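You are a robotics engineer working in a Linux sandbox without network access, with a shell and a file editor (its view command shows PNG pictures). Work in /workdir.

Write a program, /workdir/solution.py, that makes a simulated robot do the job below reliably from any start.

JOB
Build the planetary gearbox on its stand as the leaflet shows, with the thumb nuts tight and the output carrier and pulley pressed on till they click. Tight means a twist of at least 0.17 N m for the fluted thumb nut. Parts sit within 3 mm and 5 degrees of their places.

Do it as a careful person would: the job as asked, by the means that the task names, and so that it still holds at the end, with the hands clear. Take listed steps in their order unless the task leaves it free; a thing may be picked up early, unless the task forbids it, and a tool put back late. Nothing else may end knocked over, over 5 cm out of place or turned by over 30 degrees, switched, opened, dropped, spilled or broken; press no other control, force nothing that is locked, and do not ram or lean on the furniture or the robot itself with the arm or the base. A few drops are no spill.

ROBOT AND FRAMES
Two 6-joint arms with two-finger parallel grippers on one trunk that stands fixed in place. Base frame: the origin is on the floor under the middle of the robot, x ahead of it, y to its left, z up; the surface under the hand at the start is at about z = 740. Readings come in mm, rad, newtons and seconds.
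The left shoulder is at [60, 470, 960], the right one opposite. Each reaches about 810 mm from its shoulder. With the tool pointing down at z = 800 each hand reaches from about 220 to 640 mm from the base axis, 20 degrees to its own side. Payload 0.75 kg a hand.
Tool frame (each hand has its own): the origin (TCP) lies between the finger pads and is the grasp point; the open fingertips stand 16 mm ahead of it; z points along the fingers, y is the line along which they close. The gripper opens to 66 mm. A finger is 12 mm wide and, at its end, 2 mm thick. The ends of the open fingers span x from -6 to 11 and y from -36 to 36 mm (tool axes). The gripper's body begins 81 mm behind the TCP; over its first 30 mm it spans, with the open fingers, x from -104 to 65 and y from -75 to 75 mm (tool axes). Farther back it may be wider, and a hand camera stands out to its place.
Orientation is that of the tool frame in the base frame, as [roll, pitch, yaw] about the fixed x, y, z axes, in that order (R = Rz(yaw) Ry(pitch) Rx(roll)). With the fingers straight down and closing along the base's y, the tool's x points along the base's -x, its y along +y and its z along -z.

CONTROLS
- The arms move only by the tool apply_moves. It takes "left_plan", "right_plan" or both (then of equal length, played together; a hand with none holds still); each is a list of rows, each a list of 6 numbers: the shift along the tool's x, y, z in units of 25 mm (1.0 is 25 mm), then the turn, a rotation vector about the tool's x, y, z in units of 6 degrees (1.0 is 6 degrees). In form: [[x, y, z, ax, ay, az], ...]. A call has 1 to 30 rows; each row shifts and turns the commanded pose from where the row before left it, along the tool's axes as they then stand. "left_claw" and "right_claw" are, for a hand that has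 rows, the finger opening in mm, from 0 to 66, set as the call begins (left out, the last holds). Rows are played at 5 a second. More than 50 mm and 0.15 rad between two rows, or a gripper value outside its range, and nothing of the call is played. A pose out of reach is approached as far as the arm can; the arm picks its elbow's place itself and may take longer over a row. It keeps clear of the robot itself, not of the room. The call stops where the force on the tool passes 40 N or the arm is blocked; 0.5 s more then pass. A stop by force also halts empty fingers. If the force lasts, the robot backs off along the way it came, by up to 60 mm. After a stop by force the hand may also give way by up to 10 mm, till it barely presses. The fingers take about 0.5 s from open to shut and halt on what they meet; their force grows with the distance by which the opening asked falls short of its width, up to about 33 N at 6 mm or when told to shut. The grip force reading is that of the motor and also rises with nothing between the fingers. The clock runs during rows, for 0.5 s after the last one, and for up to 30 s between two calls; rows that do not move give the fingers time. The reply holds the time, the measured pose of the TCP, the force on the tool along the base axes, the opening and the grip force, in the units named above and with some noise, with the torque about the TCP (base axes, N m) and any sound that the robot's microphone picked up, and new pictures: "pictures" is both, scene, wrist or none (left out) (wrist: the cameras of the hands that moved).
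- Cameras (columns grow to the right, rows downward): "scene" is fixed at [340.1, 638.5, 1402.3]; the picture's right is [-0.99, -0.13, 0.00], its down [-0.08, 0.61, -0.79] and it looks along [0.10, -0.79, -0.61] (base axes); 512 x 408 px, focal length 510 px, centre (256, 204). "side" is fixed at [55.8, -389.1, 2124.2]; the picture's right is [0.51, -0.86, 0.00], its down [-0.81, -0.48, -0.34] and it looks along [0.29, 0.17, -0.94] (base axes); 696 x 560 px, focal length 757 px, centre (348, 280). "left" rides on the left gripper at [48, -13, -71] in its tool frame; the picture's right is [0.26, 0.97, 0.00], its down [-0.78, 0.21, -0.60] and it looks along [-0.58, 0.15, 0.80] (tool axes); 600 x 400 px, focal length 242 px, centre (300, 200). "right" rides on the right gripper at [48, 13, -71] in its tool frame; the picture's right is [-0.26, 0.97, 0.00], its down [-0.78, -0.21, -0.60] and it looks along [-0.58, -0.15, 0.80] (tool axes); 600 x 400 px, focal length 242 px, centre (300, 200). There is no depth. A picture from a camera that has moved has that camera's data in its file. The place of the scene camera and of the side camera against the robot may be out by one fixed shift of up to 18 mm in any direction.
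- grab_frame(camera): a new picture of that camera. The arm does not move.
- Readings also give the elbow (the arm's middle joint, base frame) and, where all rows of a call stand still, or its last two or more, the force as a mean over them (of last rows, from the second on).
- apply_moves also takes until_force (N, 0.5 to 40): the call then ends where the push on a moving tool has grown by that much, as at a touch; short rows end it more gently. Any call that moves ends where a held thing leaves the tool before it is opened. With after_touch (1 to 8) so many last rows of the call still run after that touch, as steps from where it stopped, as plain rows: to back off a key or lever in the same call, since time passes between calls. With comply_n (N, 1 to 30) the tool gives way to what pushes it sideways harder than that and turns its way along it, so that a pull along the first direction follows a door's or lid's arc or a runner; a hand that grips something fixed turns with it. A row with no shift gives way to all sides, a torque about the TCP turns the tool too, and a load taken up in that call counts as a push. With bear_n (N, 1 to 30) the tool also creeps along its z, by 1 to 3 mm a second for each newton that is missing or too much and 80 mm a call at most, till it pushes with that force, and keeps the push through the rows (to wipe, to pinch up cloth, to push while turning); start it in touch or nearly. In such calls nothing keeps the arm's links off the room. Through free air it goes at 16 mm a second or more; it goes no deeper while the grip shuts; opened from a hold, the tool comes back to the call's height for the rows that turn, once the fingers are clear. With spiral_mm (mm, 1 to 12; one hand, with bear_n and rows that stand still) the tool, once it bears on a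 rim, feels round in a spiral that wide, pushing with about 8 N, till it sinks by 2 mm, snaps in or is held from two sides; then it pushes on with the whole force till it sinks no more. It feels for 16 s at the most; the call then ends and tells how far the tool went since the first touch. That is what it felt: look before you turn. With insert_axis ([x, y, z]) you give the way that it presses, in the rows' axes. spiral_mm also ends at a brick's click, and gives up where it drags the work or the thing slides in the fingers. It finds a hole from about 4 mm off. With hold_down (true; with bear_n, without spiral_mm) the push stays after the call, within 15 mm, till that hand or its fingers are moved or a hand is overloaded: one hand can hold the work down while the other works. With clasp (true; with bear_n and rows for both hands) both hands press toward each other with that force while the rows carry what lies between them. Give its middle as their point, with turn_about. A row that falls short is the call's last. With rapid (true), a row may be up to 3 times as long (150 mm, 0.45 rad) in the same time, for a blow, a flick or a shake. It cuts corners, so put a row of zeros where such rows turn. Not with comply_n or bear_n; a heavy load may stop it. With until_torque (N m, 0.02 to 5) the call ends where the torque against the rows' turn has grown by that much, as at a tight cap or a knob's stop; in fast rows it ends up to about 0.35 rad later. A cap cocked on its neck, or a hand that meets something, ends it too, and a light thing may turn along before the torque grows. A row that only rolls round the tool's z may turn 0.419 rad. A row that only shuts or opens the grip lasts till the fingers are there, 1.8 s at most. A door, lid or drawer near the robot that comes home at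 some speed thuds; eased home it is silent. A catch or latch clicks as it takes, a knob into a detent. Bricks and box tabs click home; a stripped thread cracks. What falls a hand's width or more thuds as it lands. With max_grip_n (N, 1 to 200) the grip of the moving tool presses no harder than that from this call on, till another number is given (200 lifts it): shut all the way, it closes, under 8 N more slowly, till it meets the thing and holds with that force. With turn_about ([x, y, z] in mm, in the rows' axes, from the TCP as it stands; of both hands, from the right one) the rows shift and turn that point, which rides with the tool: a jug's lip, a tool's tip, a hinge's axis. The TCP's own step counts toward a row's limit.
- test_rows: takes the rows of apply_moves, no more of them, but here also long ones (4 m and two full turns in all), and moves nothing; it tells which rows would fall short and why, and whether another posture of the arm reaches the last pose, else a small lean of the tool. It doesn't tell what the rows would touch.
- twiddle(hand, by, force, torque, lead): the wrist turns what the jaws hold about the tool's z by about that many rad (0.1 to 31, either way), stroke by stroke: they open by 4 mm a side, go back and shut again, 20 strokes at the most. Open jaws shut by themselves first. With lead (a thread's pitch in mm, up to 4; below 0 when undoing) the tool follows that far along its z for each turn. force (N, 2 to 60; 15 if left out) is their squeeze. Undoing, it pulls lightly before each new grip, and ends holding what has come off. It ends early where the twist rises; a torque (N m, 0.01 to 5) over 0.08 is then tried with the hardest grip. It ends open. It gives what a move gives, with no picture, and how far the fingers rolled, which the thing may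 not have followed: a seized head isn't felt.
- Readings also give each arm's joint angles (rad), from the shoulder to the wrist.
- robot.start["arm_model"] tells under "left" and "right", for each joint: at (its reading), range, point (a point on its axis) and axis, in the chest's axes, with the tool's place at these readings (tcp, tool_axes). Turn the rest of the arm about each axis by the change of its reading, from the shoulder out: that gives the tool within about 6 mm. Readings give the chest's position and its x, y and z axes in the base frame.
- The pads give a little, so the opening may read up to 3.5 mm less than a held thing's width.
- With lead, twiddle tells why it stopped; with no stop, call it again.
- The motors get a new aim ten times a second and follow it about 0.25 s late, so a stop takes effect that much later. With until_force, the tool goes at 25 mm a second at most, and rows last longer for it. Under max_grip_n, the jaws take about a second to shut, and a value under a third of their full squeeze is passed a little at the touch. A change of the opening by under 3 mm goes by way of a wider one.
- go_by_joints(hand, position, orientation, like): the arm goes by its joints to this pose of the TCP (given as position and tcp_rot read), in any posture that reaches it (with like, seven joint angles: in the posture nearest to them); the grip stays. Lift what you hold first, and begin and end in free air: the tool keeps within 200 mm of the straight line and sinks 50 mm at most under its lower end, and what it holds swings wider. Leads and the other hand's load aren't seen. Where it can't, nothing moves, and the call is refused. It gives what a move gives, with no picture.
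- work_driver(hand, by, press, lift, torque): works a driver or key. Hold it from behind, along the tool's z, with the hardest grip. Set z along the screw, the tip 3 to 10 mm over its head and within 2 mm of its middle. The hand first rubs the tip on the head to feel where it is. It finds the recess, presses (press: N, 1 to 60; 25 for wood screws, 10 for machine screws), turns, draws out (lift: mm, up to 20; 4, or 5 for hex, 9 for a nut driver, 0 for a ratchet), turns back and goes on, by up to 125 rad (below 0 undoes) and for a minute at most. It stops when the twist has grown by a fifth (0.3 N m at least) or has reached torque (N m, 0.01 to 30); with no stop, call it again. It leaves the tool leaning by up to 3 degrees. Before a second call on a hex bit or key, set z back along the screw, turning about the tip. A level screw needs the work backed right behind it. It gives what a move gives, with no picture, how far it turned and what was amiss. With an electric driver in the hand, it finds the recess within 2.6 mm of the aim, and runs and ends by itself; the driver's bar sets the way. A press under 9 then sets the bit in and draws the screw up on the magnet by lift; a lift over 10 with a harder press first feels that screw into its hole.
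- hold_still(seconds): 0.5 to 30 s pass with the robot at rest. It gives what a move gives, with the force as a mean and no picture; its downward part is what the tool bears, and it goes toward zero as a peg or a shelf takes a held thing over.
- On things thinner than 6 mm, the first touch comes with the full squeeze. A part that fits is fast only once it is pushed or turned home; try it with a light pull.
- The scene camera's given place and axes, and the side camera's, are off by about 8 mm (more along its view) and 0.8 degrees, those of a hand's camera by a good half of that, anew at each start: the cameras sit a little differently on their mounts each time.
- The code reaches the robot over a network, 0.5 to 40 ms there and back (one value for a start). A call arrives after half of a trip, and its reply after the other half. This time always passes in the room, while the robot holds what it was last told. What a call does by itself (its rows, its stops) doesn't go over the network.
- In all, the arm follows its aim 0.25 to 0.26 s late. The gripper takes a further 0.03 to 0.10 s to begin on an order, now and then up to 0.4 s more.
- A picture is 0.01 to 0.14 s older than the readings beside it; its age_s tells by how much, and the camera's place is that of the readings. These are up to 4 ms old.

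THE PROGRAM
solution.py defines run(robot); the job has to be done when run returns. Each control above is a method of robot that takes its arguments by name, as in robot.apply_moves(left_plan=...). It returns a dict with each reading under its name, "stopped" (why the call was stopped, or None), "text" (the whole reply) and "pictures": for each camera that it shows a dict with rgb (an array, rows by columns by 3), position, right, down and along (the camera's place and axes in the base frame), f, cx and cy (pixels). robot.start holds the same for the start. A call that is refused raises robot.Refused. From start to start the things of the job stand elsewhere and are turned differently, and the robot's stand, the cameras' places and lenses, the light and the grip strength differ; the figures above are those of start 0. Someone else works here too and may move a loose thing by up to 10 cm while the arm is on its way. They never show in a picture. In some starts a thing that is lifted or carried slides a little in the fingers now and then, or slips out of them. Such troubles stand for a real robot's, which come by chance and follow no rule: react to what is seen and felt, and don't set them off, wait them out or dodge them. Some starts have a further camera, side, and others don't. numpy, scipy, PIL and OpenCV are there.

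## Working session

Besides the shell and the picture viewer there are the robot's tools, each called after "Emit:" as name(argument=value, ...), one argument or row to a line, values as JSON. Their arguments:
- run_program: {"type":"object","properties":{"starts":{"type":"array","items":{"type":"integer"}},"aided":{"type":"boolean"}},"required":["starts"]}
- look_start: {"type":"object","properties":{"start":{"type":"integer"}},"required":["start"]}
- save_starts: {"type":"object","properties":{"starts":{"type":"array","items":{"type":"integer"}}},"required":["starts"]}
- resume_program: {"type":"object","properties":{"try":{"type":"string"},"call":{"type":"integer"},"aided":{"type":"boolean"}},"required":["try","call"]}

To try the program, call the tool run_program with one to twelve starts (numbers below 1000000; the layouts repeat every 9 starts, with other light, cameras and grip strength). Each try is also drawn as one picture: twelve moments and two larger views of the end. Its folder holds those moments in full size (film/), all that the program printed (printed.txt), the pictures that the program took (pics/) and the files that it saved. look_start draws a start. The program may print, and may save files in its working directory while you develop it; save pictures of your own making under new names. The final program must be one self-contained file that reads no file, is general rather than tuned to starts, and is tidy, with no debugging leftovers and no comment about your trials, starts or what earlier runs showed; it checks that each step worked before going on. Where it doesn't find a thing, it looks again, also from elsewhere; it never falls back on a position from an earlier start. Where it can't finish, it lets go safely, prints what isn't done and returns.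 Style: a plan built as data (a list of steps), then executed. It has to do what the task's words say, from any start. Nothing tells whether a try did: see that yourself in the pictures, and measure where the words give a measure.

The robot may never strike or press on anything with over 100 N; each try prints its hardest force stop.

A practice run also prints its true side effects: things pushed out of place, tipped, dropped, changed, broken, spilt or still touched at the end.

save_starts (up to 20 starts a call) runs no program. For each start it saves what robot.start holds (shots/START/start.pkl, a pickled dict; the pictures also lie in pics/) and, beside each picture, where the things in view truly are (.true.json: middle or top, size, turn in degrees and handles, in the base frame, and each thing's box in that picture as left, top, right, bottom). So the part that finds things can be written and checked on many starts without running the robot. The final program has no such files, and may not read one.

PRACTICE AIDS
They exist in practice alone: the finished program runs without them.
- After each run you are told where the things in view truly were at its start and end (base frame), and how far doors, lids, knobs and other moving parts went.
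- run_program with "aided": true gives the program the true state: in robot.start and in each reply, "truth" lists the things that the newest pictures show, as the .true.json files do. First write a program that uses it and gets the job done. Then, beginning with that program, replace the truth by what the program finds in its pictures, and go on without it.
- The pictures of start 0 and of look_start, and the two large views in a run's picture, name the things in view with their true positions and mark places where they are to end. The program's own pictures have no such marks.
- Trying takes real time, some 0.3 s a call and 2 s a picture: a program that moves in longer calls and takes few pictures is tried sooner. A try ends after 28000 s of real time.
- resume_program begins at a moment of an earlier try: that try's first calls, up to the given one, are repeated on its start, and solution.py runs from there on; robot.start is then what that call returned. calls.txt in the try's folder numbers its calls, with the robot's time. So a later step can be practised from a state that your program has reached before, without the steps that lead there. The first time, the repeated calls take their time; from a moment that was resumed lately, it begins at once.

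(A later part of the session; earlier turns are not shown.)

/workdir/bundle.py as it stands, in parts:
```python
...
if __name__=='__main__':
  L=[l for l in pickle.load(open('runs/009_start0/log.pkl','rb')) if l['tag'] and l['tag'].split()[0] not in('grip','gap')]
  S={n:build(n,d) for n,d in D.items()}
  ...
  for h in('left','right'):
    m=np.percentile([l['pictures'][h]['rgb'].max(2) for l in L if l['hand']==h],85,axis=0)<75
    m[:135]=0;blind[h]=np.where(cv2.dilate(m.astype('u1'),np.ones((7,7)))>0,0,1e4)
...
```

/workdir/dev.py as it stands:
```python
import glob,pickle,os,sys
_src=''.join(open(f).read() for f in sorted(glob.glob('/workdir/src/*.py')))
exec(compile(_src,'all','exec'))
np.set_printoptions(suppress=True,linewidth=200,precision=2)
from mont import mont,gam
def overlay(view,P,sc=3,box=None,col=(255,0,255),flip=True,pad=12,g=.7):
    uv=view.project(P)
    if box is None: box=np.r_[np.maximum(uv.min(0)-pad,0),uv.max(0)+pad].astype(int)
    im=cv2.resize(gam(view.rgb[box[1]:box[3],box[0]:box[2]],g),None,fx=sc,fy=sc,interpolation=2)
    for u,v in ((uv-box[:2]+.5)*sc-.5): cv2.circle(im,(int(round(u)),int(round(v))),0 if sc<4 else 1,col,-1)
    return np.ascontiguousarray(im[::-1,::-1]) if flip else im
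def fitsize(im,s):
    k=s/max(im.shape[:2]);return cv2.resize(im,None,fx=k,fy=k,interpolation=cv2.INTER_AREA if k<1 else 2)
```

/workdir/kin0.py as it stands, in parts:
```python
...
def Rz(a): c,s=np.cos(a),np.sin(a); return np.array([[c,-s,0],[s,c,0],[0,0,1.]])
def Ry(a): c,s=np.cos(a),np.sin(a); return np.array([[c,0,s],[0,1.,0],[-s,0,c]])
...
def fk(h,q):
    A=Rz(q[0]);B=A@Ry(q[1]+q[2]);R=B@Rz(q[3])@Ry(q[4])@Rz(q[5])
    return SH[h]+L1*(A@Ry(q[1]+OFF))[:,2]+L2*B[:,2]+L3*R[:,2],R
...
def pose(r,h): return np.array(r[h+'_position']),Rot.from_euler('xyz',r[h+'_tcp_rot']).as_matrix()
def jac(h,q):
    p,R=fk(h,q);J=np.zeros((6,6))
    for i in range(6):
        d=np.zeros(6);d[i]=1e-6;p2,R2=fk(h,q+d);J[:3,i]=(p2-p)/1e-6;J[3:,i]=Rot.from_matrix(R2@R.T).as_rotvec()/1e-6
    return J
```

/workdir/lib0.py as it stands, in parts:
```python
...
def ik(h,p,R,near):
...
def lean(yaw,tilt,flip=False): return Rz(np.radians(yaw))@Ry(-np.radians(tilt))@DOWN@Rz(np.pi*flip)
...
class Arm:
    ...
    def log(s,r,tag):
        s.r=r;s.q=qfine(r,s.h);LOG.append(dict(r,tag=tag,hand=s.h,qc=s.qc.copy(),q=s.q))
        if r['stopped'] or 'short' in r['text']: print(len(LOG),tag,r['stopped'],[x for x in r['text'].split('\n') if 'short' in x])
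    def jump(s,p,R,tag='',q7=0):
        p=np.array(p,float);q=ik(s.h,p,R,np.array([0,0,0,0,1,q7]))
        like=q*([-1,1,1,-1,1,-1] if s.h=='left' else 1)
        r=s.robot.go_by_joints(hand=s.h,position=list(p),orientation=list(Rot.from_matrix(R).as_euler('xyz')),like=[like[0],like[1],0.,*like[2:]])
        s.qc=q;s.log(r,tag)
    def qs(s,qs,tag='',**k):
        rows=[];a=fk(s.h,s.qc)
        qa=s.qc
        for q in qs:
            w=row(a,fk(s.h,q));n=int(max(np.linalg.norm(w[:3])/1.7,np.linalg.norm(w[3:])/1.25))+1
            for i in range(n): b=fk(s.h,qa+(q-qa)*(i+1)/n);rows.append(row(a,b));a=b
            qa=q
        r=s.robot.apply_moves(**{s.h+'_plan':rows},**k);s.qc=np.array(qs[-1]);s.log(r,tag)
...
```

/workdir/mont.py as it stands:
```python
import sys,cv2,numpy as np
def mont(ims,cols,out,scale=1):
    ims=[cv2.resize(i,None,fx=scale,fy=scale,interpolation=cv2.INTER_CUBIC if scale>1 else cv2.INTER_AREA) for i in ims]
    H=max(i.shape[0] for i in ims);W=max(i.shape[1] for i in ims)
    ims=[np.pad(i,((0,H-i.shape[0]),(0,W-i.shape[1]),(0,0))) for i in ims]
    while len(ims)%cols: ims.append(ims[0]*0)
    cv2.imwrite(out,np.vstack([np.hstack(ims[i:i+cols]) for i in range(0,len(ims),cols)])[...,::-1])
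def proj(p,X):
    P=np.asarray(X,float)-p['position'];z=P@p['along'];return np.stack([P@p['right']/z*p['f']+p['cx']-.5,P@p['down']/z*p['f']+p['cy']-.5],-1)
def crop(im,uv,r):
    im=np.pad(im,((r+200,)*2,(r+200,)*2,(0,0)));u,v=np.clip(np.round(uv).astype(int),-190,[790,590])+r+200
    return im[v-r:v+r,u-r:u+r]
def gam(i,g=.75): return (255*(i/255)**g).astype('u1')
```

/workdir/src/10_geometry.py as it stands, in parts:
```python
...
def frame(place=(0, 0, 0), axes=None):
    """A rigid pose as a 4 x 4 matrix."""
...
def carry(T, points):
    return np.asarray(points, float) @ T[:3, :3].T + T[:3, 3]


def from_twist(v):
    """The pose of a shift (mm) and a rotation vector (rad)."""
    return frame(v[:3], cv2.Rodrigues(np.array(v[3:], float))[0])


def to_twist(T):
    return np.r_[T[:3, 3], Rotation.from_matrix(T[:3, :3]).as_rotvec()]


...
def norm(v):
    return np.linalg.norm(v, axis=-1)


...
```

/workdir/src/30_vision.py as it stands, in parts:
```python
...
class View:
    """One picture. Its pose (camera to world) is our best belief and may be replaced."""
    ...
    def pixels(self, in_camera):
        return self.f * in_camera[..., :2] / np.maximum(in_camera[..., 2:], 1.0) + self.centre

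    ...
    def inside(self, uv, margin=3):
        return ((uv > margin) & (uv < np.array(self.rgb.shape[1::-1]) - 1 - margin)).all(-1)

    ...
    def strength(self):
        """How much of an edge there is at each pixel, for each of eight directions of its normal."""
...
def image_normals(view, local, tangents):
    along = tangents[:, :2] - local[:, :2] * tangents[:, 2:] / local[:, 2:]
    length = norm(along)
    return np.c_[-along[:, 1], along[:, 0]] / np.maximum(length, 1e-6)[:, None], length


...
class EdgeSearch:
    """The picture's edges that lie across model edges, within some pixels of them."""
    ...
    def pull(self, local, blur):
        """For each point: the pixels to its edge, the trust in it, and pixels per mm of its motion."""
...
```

View /workdir/v/a.png

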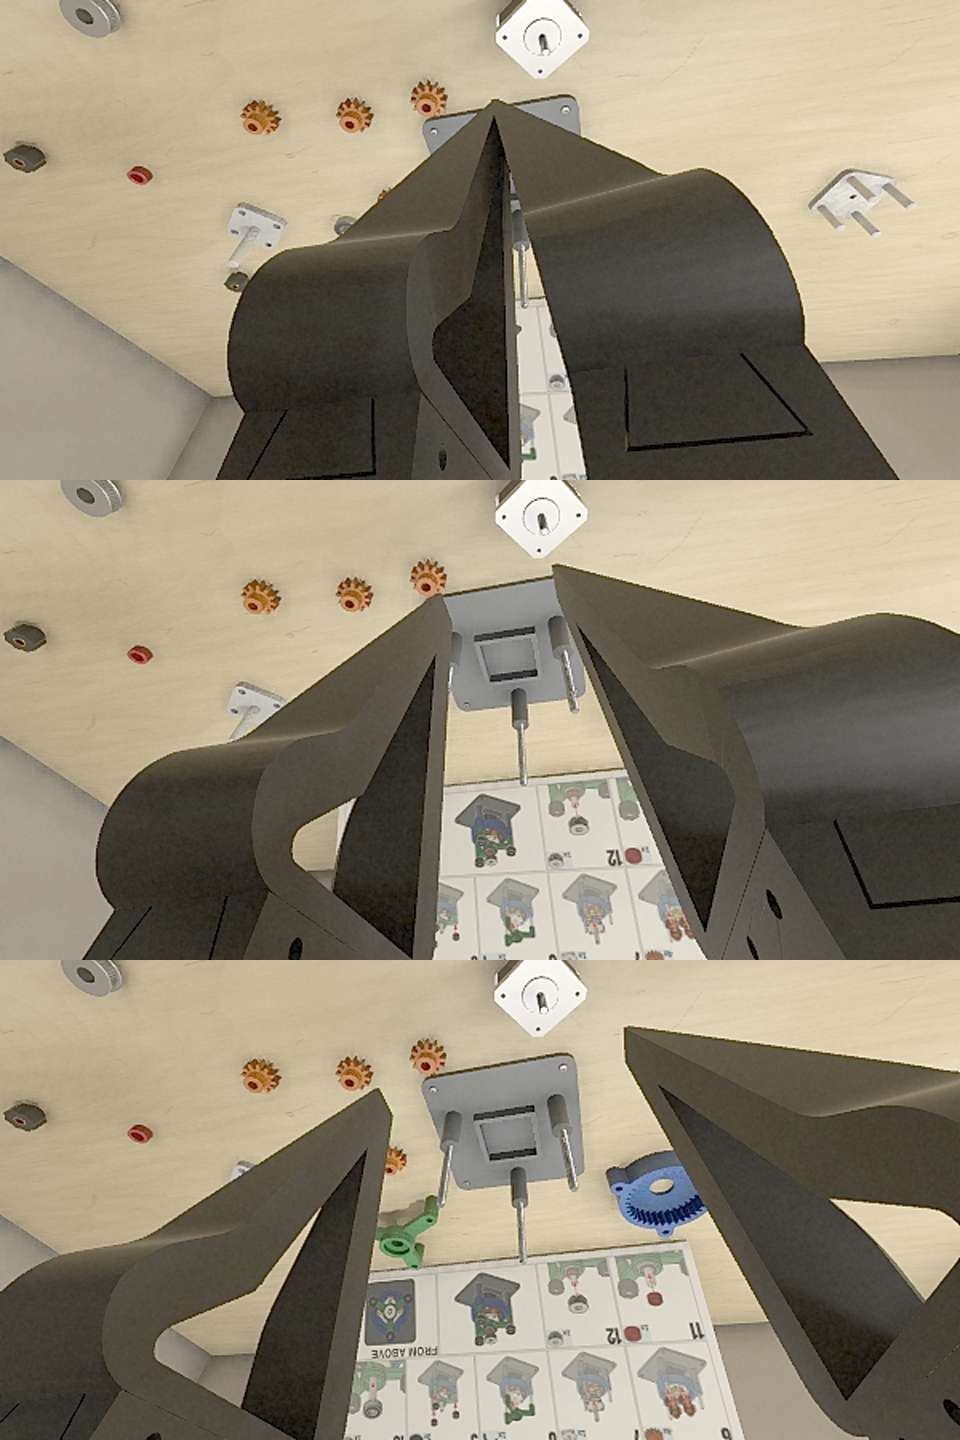

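View /workdir/v/b.png

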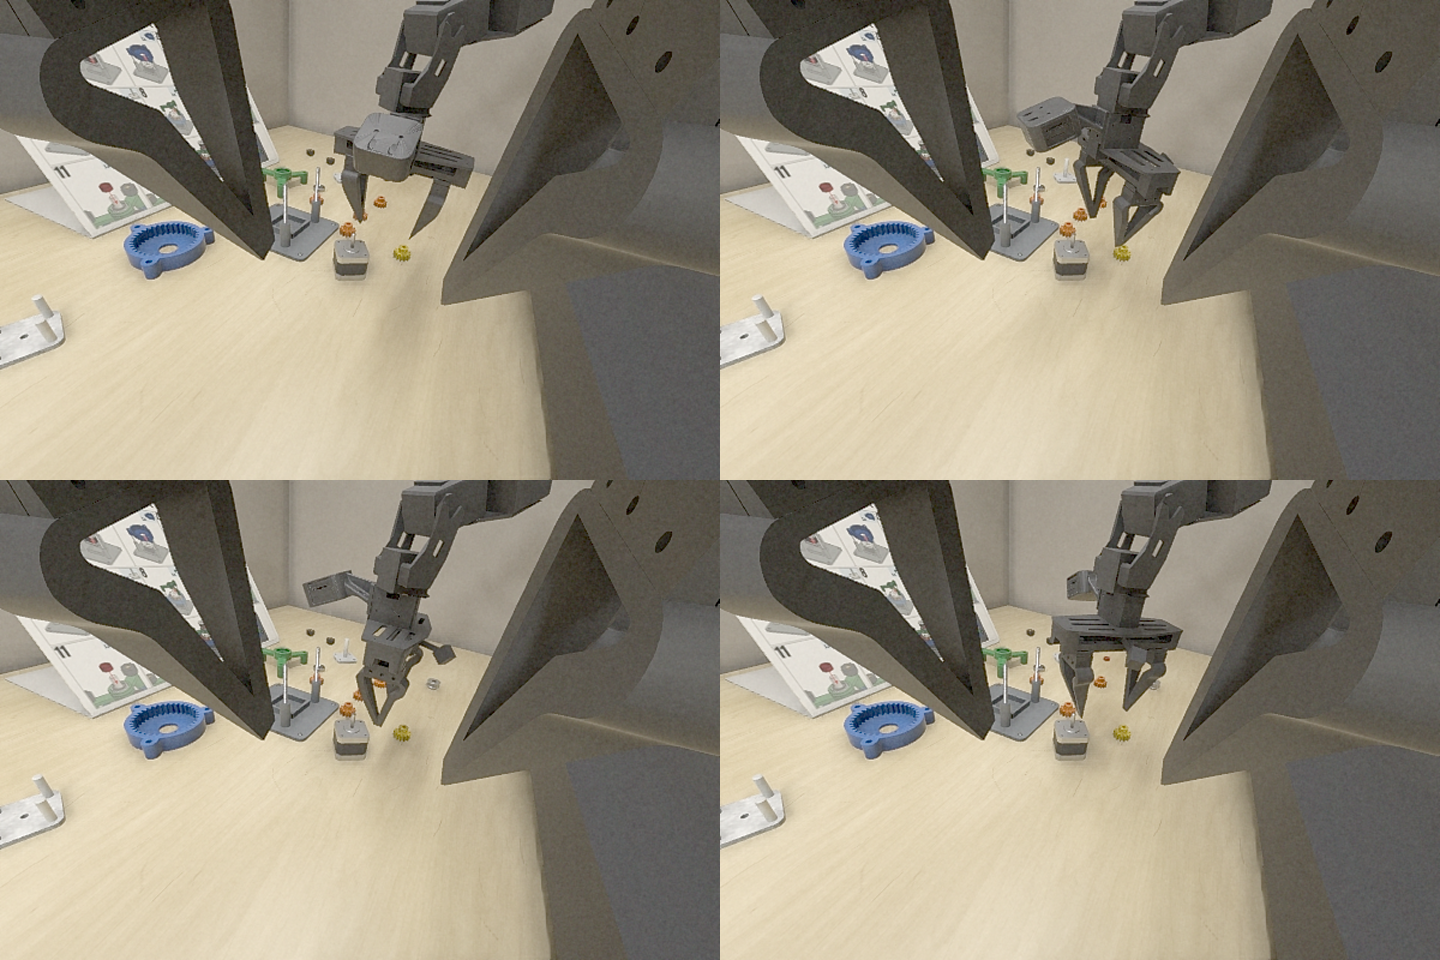

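View /workdir/v/a.png

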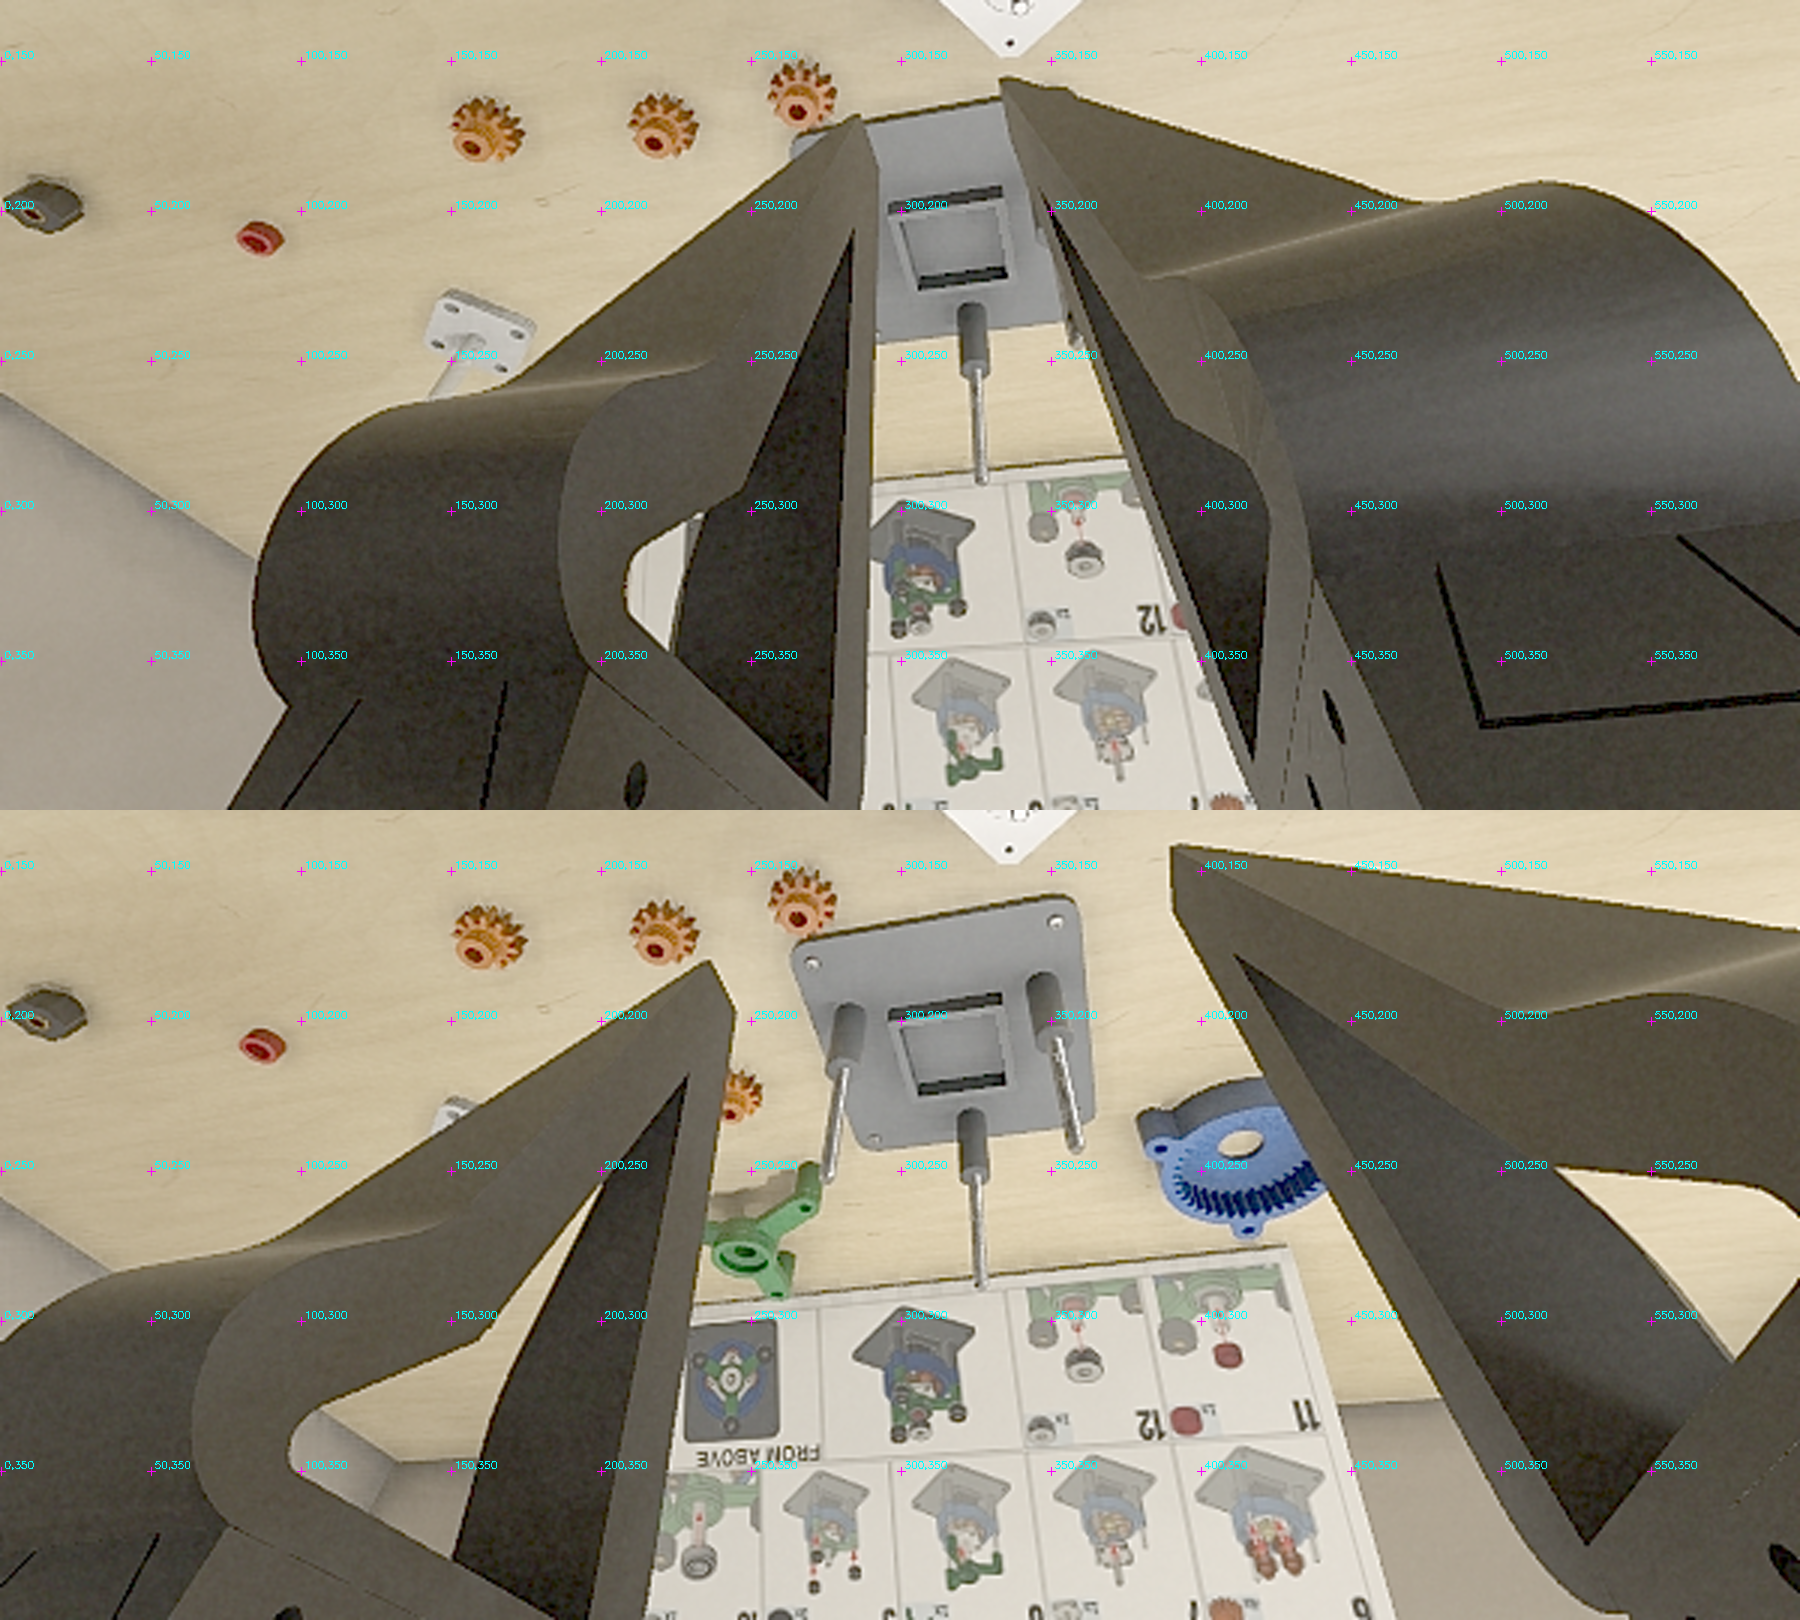

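```bash
cd /workdir && cat > /tmp/a.py <<'E'
from dev import *
from scipy.optimize import least_squares
import kin0
L=pickle.load(open('runs/009_start0/log.pkl','rb'))
G=[l for l in L if l['tag'].startswith('gap')]
l=G[2];v=View(l['pictures']['right']);M=inv(frame(*kin0.pose(l,'right')))@v.given;print(M)
obs={(20.1,-1):dict(A=(860,115),B=(879,168),C=(853,230),D=(828,800),E=(745,490),F=(590,668),G=(290,707),H=(505,385),I=(700,366),J=(560,530),K=(255,600),N=(430,402),Q=(610,396)),
(20.1,1):dict(A=(1001,78),C=(1038,185),D=(1253,760),E=(1175,418),F=(1313,578),H=(1410,203),I=(1145,277),N=(1545,182),Q=(1195,282)),
(66.1,-1):dict(A=(710,961),B=(735,1012),C=(686,1076),E=(478,1340),F=(232,1527),H=(268,1246),I=(425,1230),J=(193,1410),N=(115,1272),Q=(275,1272)),
(66.1,1):dict(A=(1172,845),B=(1172,908),C=(1235,955),D=(1588,1545),E=(1515,1160),I=(1520,1016),Q=(1670,993))}
names='ABCDEFGHIJKNQ'
def res(x):
    T=inv(M@from_twist(x[:6]));r=[]
    for (g,s),d in obs.items():
        for k,(a,b) in d.items():
            i=names.index(k);p=x[6+3*i:9+3*i]*[1,s,1]+[0,s*g/2,0]
            r+=list((v.pixels(carry(T,p))-[(a-1)/3,130+((b-1)%810)/3])*(1 if k in'ABCDEFG' else .2))
    r+=list(x[:3]/5)+list(x[3:6]/.008)+[(x[8]-16)*3,x[7]*3]+list((x[6:]-x0[6:])/100)
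    return r
x0=np.r_[np.zeros(6),np.tile([0,0,-20.],len(names))]
s=least_squares(res,x0);print(s.x[:3],deg(s.x[3:6]));print(s.fun.round(1))
for k,p in zip(names,s.x[6:].reshape(-1,3)): print(k,p)
E
./py /tmp/a.py
```

```text
[[ -0.26  -0.78  -0.58  46.86]
 [  0.97  -0.2   -0.15  13.06]
 [  0.    -0.6    0.8  -70.24]
 [  0.     0.     0.     1.  ]]
[-4.03  3.94 -3.22] [ 0.04 -0.12  0.63]
[-1.1 -0.3 -0.6 -0.  -0.5 -0.4 -0.5  0.5 -0.1 -1.5 -0.2  0.7  0.  -0.  -0.   0.1 -0.  -0.   0.   0.3  0.  -0.  -2.4  0.5  0.1 -0.2 -0.9  0.4  0.2  0.9 -0.   0.8 -1.8 -1.1 -0.2 -0.3  0.   0.1 -0.1
  0.1 -0.8  0.  -0.5 -0.  -0.7 -0.1 -0.3 -0.3 -0.2 -0.2  2.8 -0.5  0.1 -0.4 -0.  -0.2  0.3 -0.1 -0.1 -0.4  1.2 -0.   1.  -0.4 -1.2  0.8 -0.5  0.6 -0.5 -0.1 -0.4 -1.   3.6  1.8  0.3 -0.1  1.1  0.1
 -0.8  0.8 -0.6  0.1 -0.3  1.4  0.1  0.6 -0.   0.   0.4 -0.1 -0.   0.4 -0.1  0.   0.2 -0.3  0.1 -0.4  0.   0.1 -0.2  0.1  0.1 -0.4  0.1  0.2 -0.4  0.1  0.2 -0.2  0.1  0.1 -0.2  0.2  0.1 -0.4  0.2
  0.3 -0.4  0.2  0.3 -0.2  0.2  0.1 -0.3]
A [-0.67  0.21 16.02]
B [-9.93 -0.14 15.52]
C [-6.72  1.94 -2.46]
D [-25.23   7.17 -55.87]
E [  0.73   6.15 -42.57]
F [ 10.12   8.11 -58.85]
G [ 12.53  24.14 -59.85]
H [ 10.57  23.85 -36.71]
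I [ 11.17   5.91 -39.32]
J [ 17.33   6.91 -55.44]
K [ 16.36  26.32 -55.75]
N [ 15.83  26.35 -42.48]
Q [ 17.99   6.6  -47.05]
```

```bash
cd /workdir && cat > fingerfit.py <<'E'
from dev import *
import kin0
L=pickle.load(open('runs/009_start0/log.pkl','rb'))
sets=[[(l['pictures']['right'],l,'right') for l in L if l['tag'].startswith('gap') and l['right_finger_gap']>15]]
for s in range(18):
    st=pickle.load(open(f'shots/{s}/start.pkl','rb'))
    for h in('left','right'): sets.append([(st['pictures'][h],st,h)])
d=np.array([9,0,0])
P=dict(A=[-.67,.2,16],B=[-9.9,0,15.6],C=[-6.72,1.94,-2.46],D=[-25.23,7.17,-55.87],E=[.73,6.15,-42.57],H=[10.57,23.85,-36.7],A2=[-.67,1.5,16],D2=[-28,7.2,-54],F=[6,7.5,-56.5])
P={k:np.array(v)+d for k,v in P.items()}
SEG=np.array([[P[a],P[b]] for a,b in(('A','B'),('B','D2'),('C','D'),('C','E'),('A2','H'))])
if os.path.exists('seg.pkl'): SEG=pickle.load(open('seg.pkl','rb'))
NS=[8,40,30,20,36]
def pts(SEG,gap):
    p=np.vstack([a+(b-a)*np.linspace(.08,.9,n)[:,None] for (a,b),n in zip(SEG,NS)])+[0,gap/2,0]
    t=np.vstack([np.tile((b-a)/norm(b-a),(n,1)) for (a,b),n in zip(SEG,NS)])
    return np.vstack([p,p*[1,-1,1]]),np.vstack([t,t*[1,-1,1]])
V=[]
for S in sets:
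    vs=[]
    for p,r,h in S:
        v=View(p);v.given=inv(frame(*kin0.pose(r,h)))@v.given;v.gap=r[h+'_finger_gap'];v.h=h;vs.append(v)
    v=vs[-1];p,t=pts(SEG,v.gap);b=inv(v.given);loc=carry(b,p);n,_=image_normals(v,loc,t@b[:3,:3].T)
    kind=np.round(np.arctan2(n[:,1],n[:,0])/(np.pi/8)).astype(int)%8
    maps=np.stack([cv2.GaussianBlur(m,(0,0),2.) for m in v.strength()])
    g=np.mgrid[-12:12.1:1,-12:12.1:1,-18:18.1:1.5].reshape(3,-1).T
    uv=np.round(v.pixels(loc[None,::2]-g[:,None])).astype(int)
    sc=(maps[kind[::2],uv[...,1].clip(0,399),uv[...,0].clip(0,599)]*v.inside(uv)).mean(1)
    M=v.given@frame(g[sc.argmax()])
    for w in vs: w.pose=M
    V.append(vs)
for blur in(3,2,1.5,1,.8,.8,.7):
    N=6*len(V)+SEG.size;obs=[]
    for i,vs in enumerate(V):
        for v in vs:
            p,t=pts(SEG,v.gap);b=inv(v.pose);loc=carry(b,p);k=v.inside(v.pixels(loc),6)
            B=[-np.tile(a,(len(p),1)) for a in np.eye(3)]+[-np.cross(a,loc) for a in np.eye(3)]+[(pts(SEG+1e-3*e.reshape(SEG.shape),v.gap)[0]-p)*1e3@b[:3,:3].T for e in np.eye(SEG.size)]
            obs.append((EdgeSearch(v,loc[k],t[k]@b[:3,:3].T,int(2.5*blur+1.5)),loc[k],np.array(B)[:,k],np.r_[6*i:6*i+6,6*len(V):N]))
    x=np.zeros(N)
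    for it in range(5):
        H=np.zeros((N,N));g=np.zeros(N);Q=[]
        for es,loc,B,idx in obs:
            gap,tr,sl=es.pull(loc+np.tensordot(x[idx],B,1),blur);J=np.einsum('kni,ni->nk',B,sl);w=tr/blur**2*.5
            H[np.ix_(idx,idx)]+=J.T@(J*w[:,None]);g[idx]+=J.T@(w*gap);Q.append((tr*(abs(gap)<.8)).mean())
        lam=np.r_[np.tile(1/np.array([3.5,3.5,6,.008,.008,.008])**2,len(V)),np.zeros(SEG.size)]
        cur=np.r_[np.concatenate([to_twist(inv(vs[0].given)@vs[0].pose) for vs in V]),np.zeros(SEG.size)]
        H+=np.diag(lam);g-=lam*(x+cur)
        l2=np.r_[np.zeros(6*len(V)),np.full(SEG.size,.05)];H+=np.diag(l2);g-=l2*x
        x+=np.linalg.solve(H,g)
    for i,vs in enumerate(V):
        M=vs[0].pose@from_twist(x[6*i:6*i+6])
        for v in vs: v.pose=M
    SEG=SEG+x[6*len(V):].reshape(SEG.shape);print(blur,np.mean(Q),np.min(Q))
print(SEG.reshape(-1,6))
E_=np.array([to_twist(inv(vs[0].given)@vs[0].pose) for vs in V]);E_[:,3:]=deg(E_[:,3:])
for vs,e in list(zip(V,E_))[:12]: print(vs[0].h,e,vs[0].given[:3,3],vs[0].pose[:3,3],vs[0].f)
print(E_.mean(0),E_.std(0),np.array(Q))
for h in('left','right'): print(h,np.mean([vs[0].pose[:3,3] for vs in V if vs[0].h==h],0),np.std([vs[0].pose[:3,3] for vs in V if vs[0].h==h],0),np.std([vs[0].given[:3,3] for vs in V if vs[0].h==h],0))
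pickle.dump(SEG,open('seg.pkl','wb'))
mont([overlay(v,pts(SEG,v.gap)[0],2,np.array([0,100,600,400]),flip=False,g=.5) for v in(V[0][0],V[3][0],V[8][0])],1,'v/a.png')
E
./py fingerfit.py
```

```text
3 0.535393831047624 0.45292774318469803
2 0.7113221875945555 0.6530815449278969
1.5 0.7195404549022789 0.6758182344627188
1 0.7116223269035343 0.6506958517328642
0.8 0.7062728858504443 0.6366222935203906
0.8 0.7063693026006318 0.6343570283675785
0.7 0.7025255123473246 0.6229032793284989
[[  8.47   0.04  16.6   -0.74  -0.17  16.33]
 [ -3.04   0.17  13.55 -25.31   6.34 -47.68]
 [  0.83   2.03  -2.04 -18.25   7.22 -55.25]
 [  1.81   2.04  -3.16   9.89   6.29 -44.03]
 [  7.73   3.55  14.73  18.7   26.34 -38.87]]
right [-5.97 -2.23 -7.31  0.42 -0.31  0.48] [ 46.86  13.06 -70.24] [ 54.34   8.86 -74.79] 241.8
left [-3.09 -3.16 -8.48 -0.01  0.13 -0.32] [ 48.64 -12.16 -70.92] [ 55.18 -17.1  -75.85] 241.8
right [-5.83 -2.37 -7.15  0.35 -0.36  0.48] [ 46.96  13.02 -70.53] [ 54.41   8.96 -74.87] 241.8
left [ 1.68 -0.71  2.35 -0.65  0.22  0.04] [ 48.79 -12.51 -70.89] [ 48.42 -10.67 -68.58] 241.8
right [-3.12  1.25  9.19 -0.19  0.2   0.33] [ 47.35  13.29 -70.31] [ 41.87   8.62 -63.68] 241.8
left [ 1.51  1.66  4.13 -0.02 -0.54  0.35] [ 48.87 -13.02 -70.87] [ 45.6  -10.58 -68.55] 241.8
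right [ 1.27  0.82 -6.07  0.12 -0.42  0.19] [ 48.    13.53 -70.4 ] [ 50.53  15.51 -75.77] 241.8
left [-1.3  -1.81 -3.76 -0.2   0.33 -0.41] [ 48.39 -12.83 -71.1 ] [ 51.64 -15.04 -73.04] 241.8
right [ 2.8  -1.87 -4.16  0.31  0.14  0.16] [ 47.91  13.57 -70.69] [ 51.05  17.3  -72.91] 241.8
left [-6.18  2.34  2.37  0.34  0.09  0.45] [ 47.55 -13.22 -71.11] [ 42.79 -18.35 -70.6 ] 241.8
right [-2.23 -1.66 -7.3   0.38 -0.34  0.23] [ 49.1   12.51 -70.35] [ 55.17  11.81 -75.22] 241.8
left [ 0.47 -1.23 -1.76  0.23  0.27 -0.08] [ 47.54 -11.96 -70.82] [ 49.63 -12.03 -71.5 ] 241.8
[-0.33 -0.13 -0.27 -0.01 -0.03  0.03] [2.88 2.13 5.59 0.3  0.29 0.27] [0.65 0.68 0.69 0.71 0.73 0.71 0.72 0.73 0.72 0.67 0.68 0.69 0.73 0.67 0.67 0.68 0.7  0.73 0.69 0.68 0.71 0.62 0.69 0.71 0.7  0.69 0.7  0.74 0.72 0.69 0.71 0.73 0.73 0.74 0.72 0.73 0.73 0.7  0.71
 0.7  0.71]
left [ 48.29 -13.8  -70.44] [4.09 2.57 3.68] [0.55 0.51 0.15]
right [ 47.94  13.21 -71.09] [4.4  2.99 4.45] [0.56 0.69 0.15]
```

View /workdir/v/a.png

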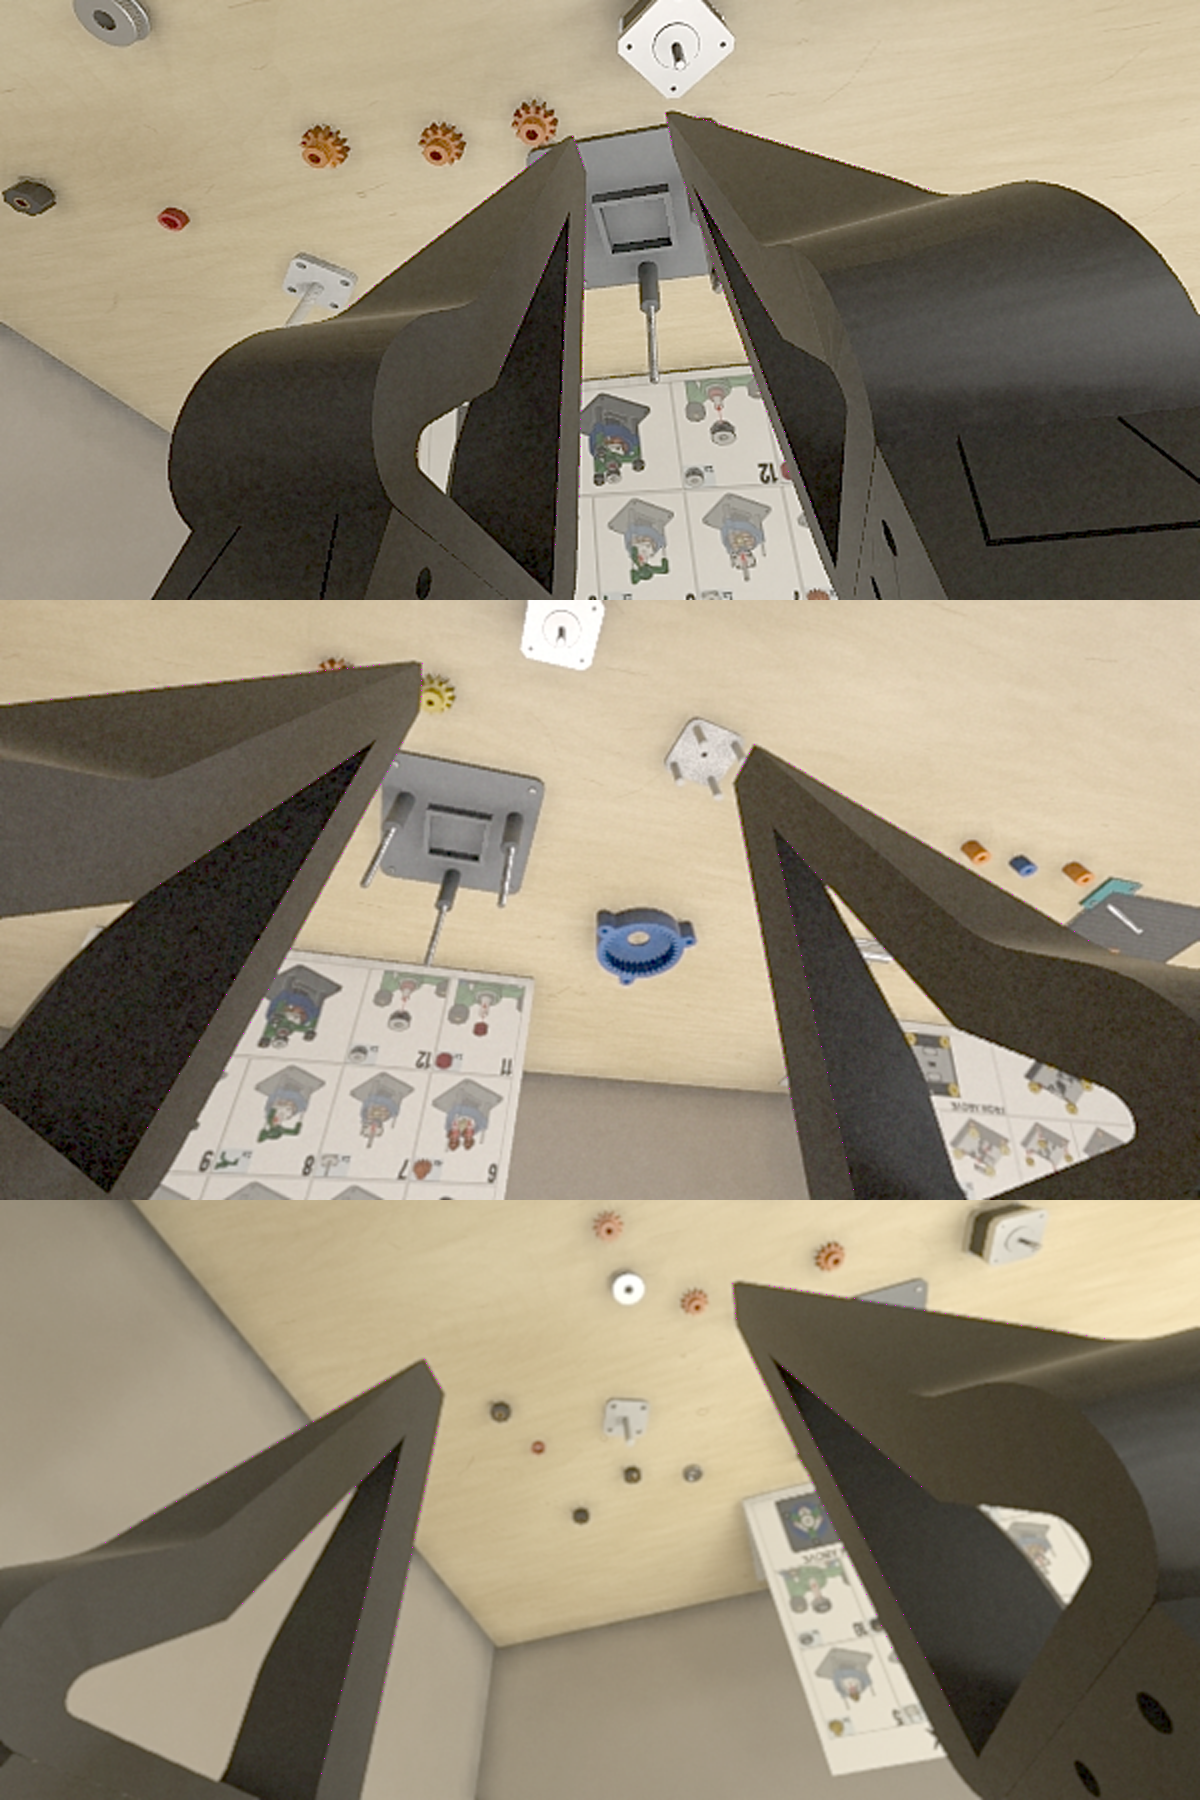

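```bash
cd /workdir
ls runs runs/*/ | grep -v png | head -70; cat > /tmp/a.py <<'E'
from dev import *
import kin0 as K
for f in sorted(glob.glob('runs/*/log.pkl')):
    L=pickle.load(open(f,'rb'))
    for h in('right','left'):
        R=[l for l in L if isinstance(l,dict) and l.get('hand')==h and 'qc' in l and 'short' not in l['text']]
        if len(R)<15: continue
        tau=np.array([K.jac(h,l['q']).T@np.r_[np.array(l[h+'_contact_force'])/1000,l[h+'_torque']] for l in R]);e=np.array([l['qc']-l['q'] for l in R]);q=np.array([l['q'] for l in R])
        print(f,h,len(R))
        for j in range(6):
            B=[]
            for l in R:
                qq=l['q'];J=K.jac(h,qq);p,Rm=K.fk(h,qq);ax=J[3:,j]
                dirs=[(K.Rz(qq[0])@K.Ry(qq[1]+K.OFF))[:,2],(K.Rz(qq[0])@K.Ry(qq[1]+qq[2]))[:,2],Rm[:,2],Rm[:,0]]
                B.append([np.cross(ax,d)[2] for d in dirs[[0,0,1,2,2,3][j]:]] if j else [])
            A=np.c_[e[:,j],np.array(B)];x=np.linalg.lstsq(A,tau[:,j],rcond=None)[0];print('  ',j,x,'res',(A@x-tau[:,j]).std().round(3),'tau',tau[:,j].min().round(2),tau[:,j].max().round(2),'e',(1e3*np.percentile(e[:,j],[2,50,98])).round(1))
E
./py /tmp/a.py
```

```text
runs:
002_start1
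003_start0
004_start0
005_start0
006_start0
007_start1
008_start1
009_start0

runs/002_start1/:
pics

runs/003_start0/:
calls.txt
film
pics
printed.txt
solution.py

runs/004_start0/:
calls.txt
film
log.pkl
pics
printed.txt
solution.py

runs/005_start0/:
calls.txt
film
log.pkl
pics
printed.txt
solution.py

runs/006_start0/:
calls.txt
film
log.pkl
pics
printed.txt
solution.py

runs/007_start1/:
calls.txt
film
pics
printed.txt
solution.py

runs/008_start1/:
calls.txt
film
log.pkl
pics
printed.txt
solution.py

runs/009_start0/:
calls.txt
film
log.pkl
pics
printed.txt
solution.py
runs/008_start1/log.pkl right 160
   0 [-54.06] res 0.367 tau -2.86 1.5 e [-3.8  0.5  4.6]
   1 [-136.71  353.86 -340.84  127.73   59.16] res 0.852 tau -18.19 1.91 e [-48.  -19.7  -3.6]
   2 [-98.17  41.28 -33.01  23.7 ] res 0.899 tau -14.28 1.71 e [-18.   -7.4  13.3]
   3 [-8.5  -5.59  0.47] res 0.114 tau -1.44 0.23 e [-12.5  -0.7   8.8]
   4 [-43.95  -0.45  -0.56] res 0.48 tau -5.73 0.88 e [-12.3  -2.8   8.7]
   5 [-7.71 -0.14] res 0.051 tau -0.92 0.08 e [-5.6  1.8 11. ]
runs/009_start0/log.pkl right 147
   0 [-15.01] res 0.254 tau -0.9 0.74 e [-4.  -0.5  6.1]
   1 [-5.14 -0.05  0.01  0.07  0.19] res 0.322 tau -0.73 1.01 e [-38.5 -24.3  -2.5]
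   2 [-93.39   0.97   0.17   0.38] res 0.445 tau -1.4 1.25 e [-19.5  -3.8   5.5]
   3 [-0.08 -0.07  0.03] res 0.072 tau -0.2 0.16 e [-83.4   0.3  47.4]
   4 [38.22 -0.03  0.12] res 0.392 tau -1.08 1.1 e [-14.1  -3.4   8.9]
   5 [ 0.07 -0.27] res 0.025 tau -0.05 0.07 e [-42.7   1.7  79.4]
runs/009_start0/log.pkl left 27
   0 [-21.96] res 0.28 tau -0.58 0.65 e [-2.8  1.6  2.8]
   1 [1.12 0.17 1.02 0.07 1.62] res 0.346 tau -0.75 0.85 e [-43.1 -25.6  -4.4]
   2 [-95.16   2.17   0.13   1.63] res 0.617 tau -1.39 1.66 e [-21.9  -1.1   7.9]
   3 [-6.84 -0.87 -0.61] res 0.078 tau -0.16 0.14 e [-9.1 -0.1 13.5]
   4 [11.96  1.77  0.79] res 0.819 tau -1.64 1.29 e [-11.4  -5.2  10. ]
   5 [ 1.81 -0.21] res 0.011 tau -0.03 0.02 e [-13.6  -2.4   8.8]
```

```bash
cd /workdir && cat plot.py && cat lib0.py > solution.py && cat >> solution.py <<'E'
def main(robot):
    R=Arm(robot,'right')
    R.jump([520,-90,930],lean(55,35,True),q7=2.5)
    print(R.qc,R.q)
    q0=R.qc.copy()
    for j,st,n in((0,.001,12),(4,.002,12),(3,.003,12),(2,.003,12),(1,.004,14)):
        for k in list(range(n))+list(range(n,-n,-1))+list(range(-n,1,2)):
            q=q0.copy();q[j]+=k*st;R.qs([q],f'stair {j}')
    for i in range(6): R.qs([q0],'hold')
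    # press on the table with shut fingers
    R.jump([300,-200,800],lean(62,35,True),q7=2.5)
    for k in range(0,150,8):
        R.qs([ik('right',np.array([300,-200,800.-k]),lean(62,35,True),R.qc)]*3,'press',right_claw=0)
        if abs(R.r['right_contact_force'][2])>22: break
    R.jump([300,-200,850],lean(62,35,True),q7=2.5)
E
```

```text
import cv2,numpy as np
def plot(series,W=500,H=330,title='',line=True):
    im=np.full((H,W,3),255,'u1');X=np.concatenate([s[0] for s in series]);Y=np.concatenate([s[1] for s in series])
    x0,x1,y0,y1=X.min(),X.max()+1e-9,Y.min(),Y.max()+1e-9
    C=[(220,0,0),(0,140,0),(0,0,220),(200,120,0),(150,0,150),(0,150,150)]
    f=lambda x,y:(int(50+(x-x0)/(x1-x0)*(W-60)),int(H-25-(y-y0)/(y1-y0)*(H-45)))
    for t in np.linspace(0,1,5):
        y=y0+t*(y1-y0);x=x0+t*(x1-x0)
        cv2.line(im,f(x0,y),f(x1,y),(225,)*3);cv2.putText(im,f'{y:.3g}',(2,f(x0,y)[1]+4),0,.4,(0,0,0))
        cv2.line(im,f(x,y0),f(x,y1),(225,)*3);cv2.putText(im,f'{x:.3g}',(f(x,y0)[0]-22,H-8),0,.4,(0,0,0))
    for k,(x,y) in enumerate(series):
        P=[f(a,b) for a,b in zip(x,y)]
        for p in P: cv2.circle(im,p,2,C[k%6],-1)
        if line: cv2.polylines(im,[np.array(P)],False,C[k%6])
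    cv2.putText(im,title,(55,13),0,.45,(0,0,0));return im
```

Emit:
run_program(
  starts=[0],
)

```text
start 0: the program ran to its end; ended at 186 s after 239 calls; force stops 1, the hardest at 47 N; side effects: none; picture: runs/010_start0/film.png
truly, at the start (base frame, mm): sun gear middle [351.0, -125.0, 749.0], turned -113.0 degrees; bare stepper motor middle [408.0, -50.0, 771.0], turned -55.0 degrees; ring gear housing middle [639.0, 43.0, 751.0], turned -88.0 degrees; pinned planet carrier middle [616.0, 197.0, 755.0], turned -69.0 degrees; bearing bridge middle [654.0, -227.0, 758.0], turned -88.0 degrees; sealed bearing middle [575.0, -262.0, 744.0], turned -115.0 degrees; spacer collar middle [474.0, -424.0, 744.0], turned -96.0 degrees; planet gear middle [453.0, -200.0, 749.0], turned 68.0 degrees; planet gear middle [440.0, -275.0, 749.0], turned 150.0 degrees; planet gear middle [450.0, -138.0, 749.0], turned 18.0 degrees; planet gear middle [548.0, -204.0, 749.0], turned 87.0 degrees; output carrier middle [557.0, -354.0, 765.0], turned -91.0 degrees; belt pulley middle [342.0, -339.0, 748.0], turned -108.0 degrees; fluted thumb nut middle [633.0, -425.0, 748.0], turned -78.0 degrees; fluted thumb nut middle [706.0, -447.0, 748.0], turned -114.0 degrees; fluted thumb nut middle [435.0, -505.0, 748.0], turned -64.0 degrees
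truly, at the end (base frame, mm): sun gear middle [351.0, -125.0, 749.0], turned -113.0 degrees; bare stepper motor middle [408.0, -50.0, 771.0], turned -55.0 degrees; ring gear housing middle [639.0, 43.0, 751.0], turned -88.0 degrees; pinned planet carrier middle [616.0, 197.0, 755.0], turned -69.0 degrees; bearing bridge middle [654.0, -227.0, 758.0], turned -88.0 degrees; sealed bearing middle [575.0, -262.0, 744.0], turned -115.0 degrees; spacer collar middle [474.0, -424.0, 744.0], turned -96.0 degrees; planet gear middle [453.0, -200.0, 749.0], turned 68.0 degrees; planet gear middle [440.0, -275.0, 749.0], turned 150.0 degrees; planet gear middle [450.0, -138.0, 749.0], turned 18.0 degrees; planet gear middle [548.0, -204.0, 749.0], turned 87.0 degrees; output carrier middle [557.0, -354.0, 765.0], turned -91.0 degrees; belt pulley middle [342.0, -339.0, 748.0], turned -108.0 degrees; fluted thumb nut middle [633.0, -425.0, 748.0], turned -78.0 degrees; fluted thumb nut middle [706.0, -447.0, 748.0], turned -114.0 degrees; fluted thumb nut middle [435.0, -505.0, 748.0], turned -64.0 degrees
[0.63 0.53 1.37 0.3  0.68 2.63] [0.62 0.54 1.38 0.3  0.69 2.62]
237 press stopped in row 3 (right hand): the force on the tool passed its limit at 47 N (the readings are from after the stop); the commanded pose is now the measured one []
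```

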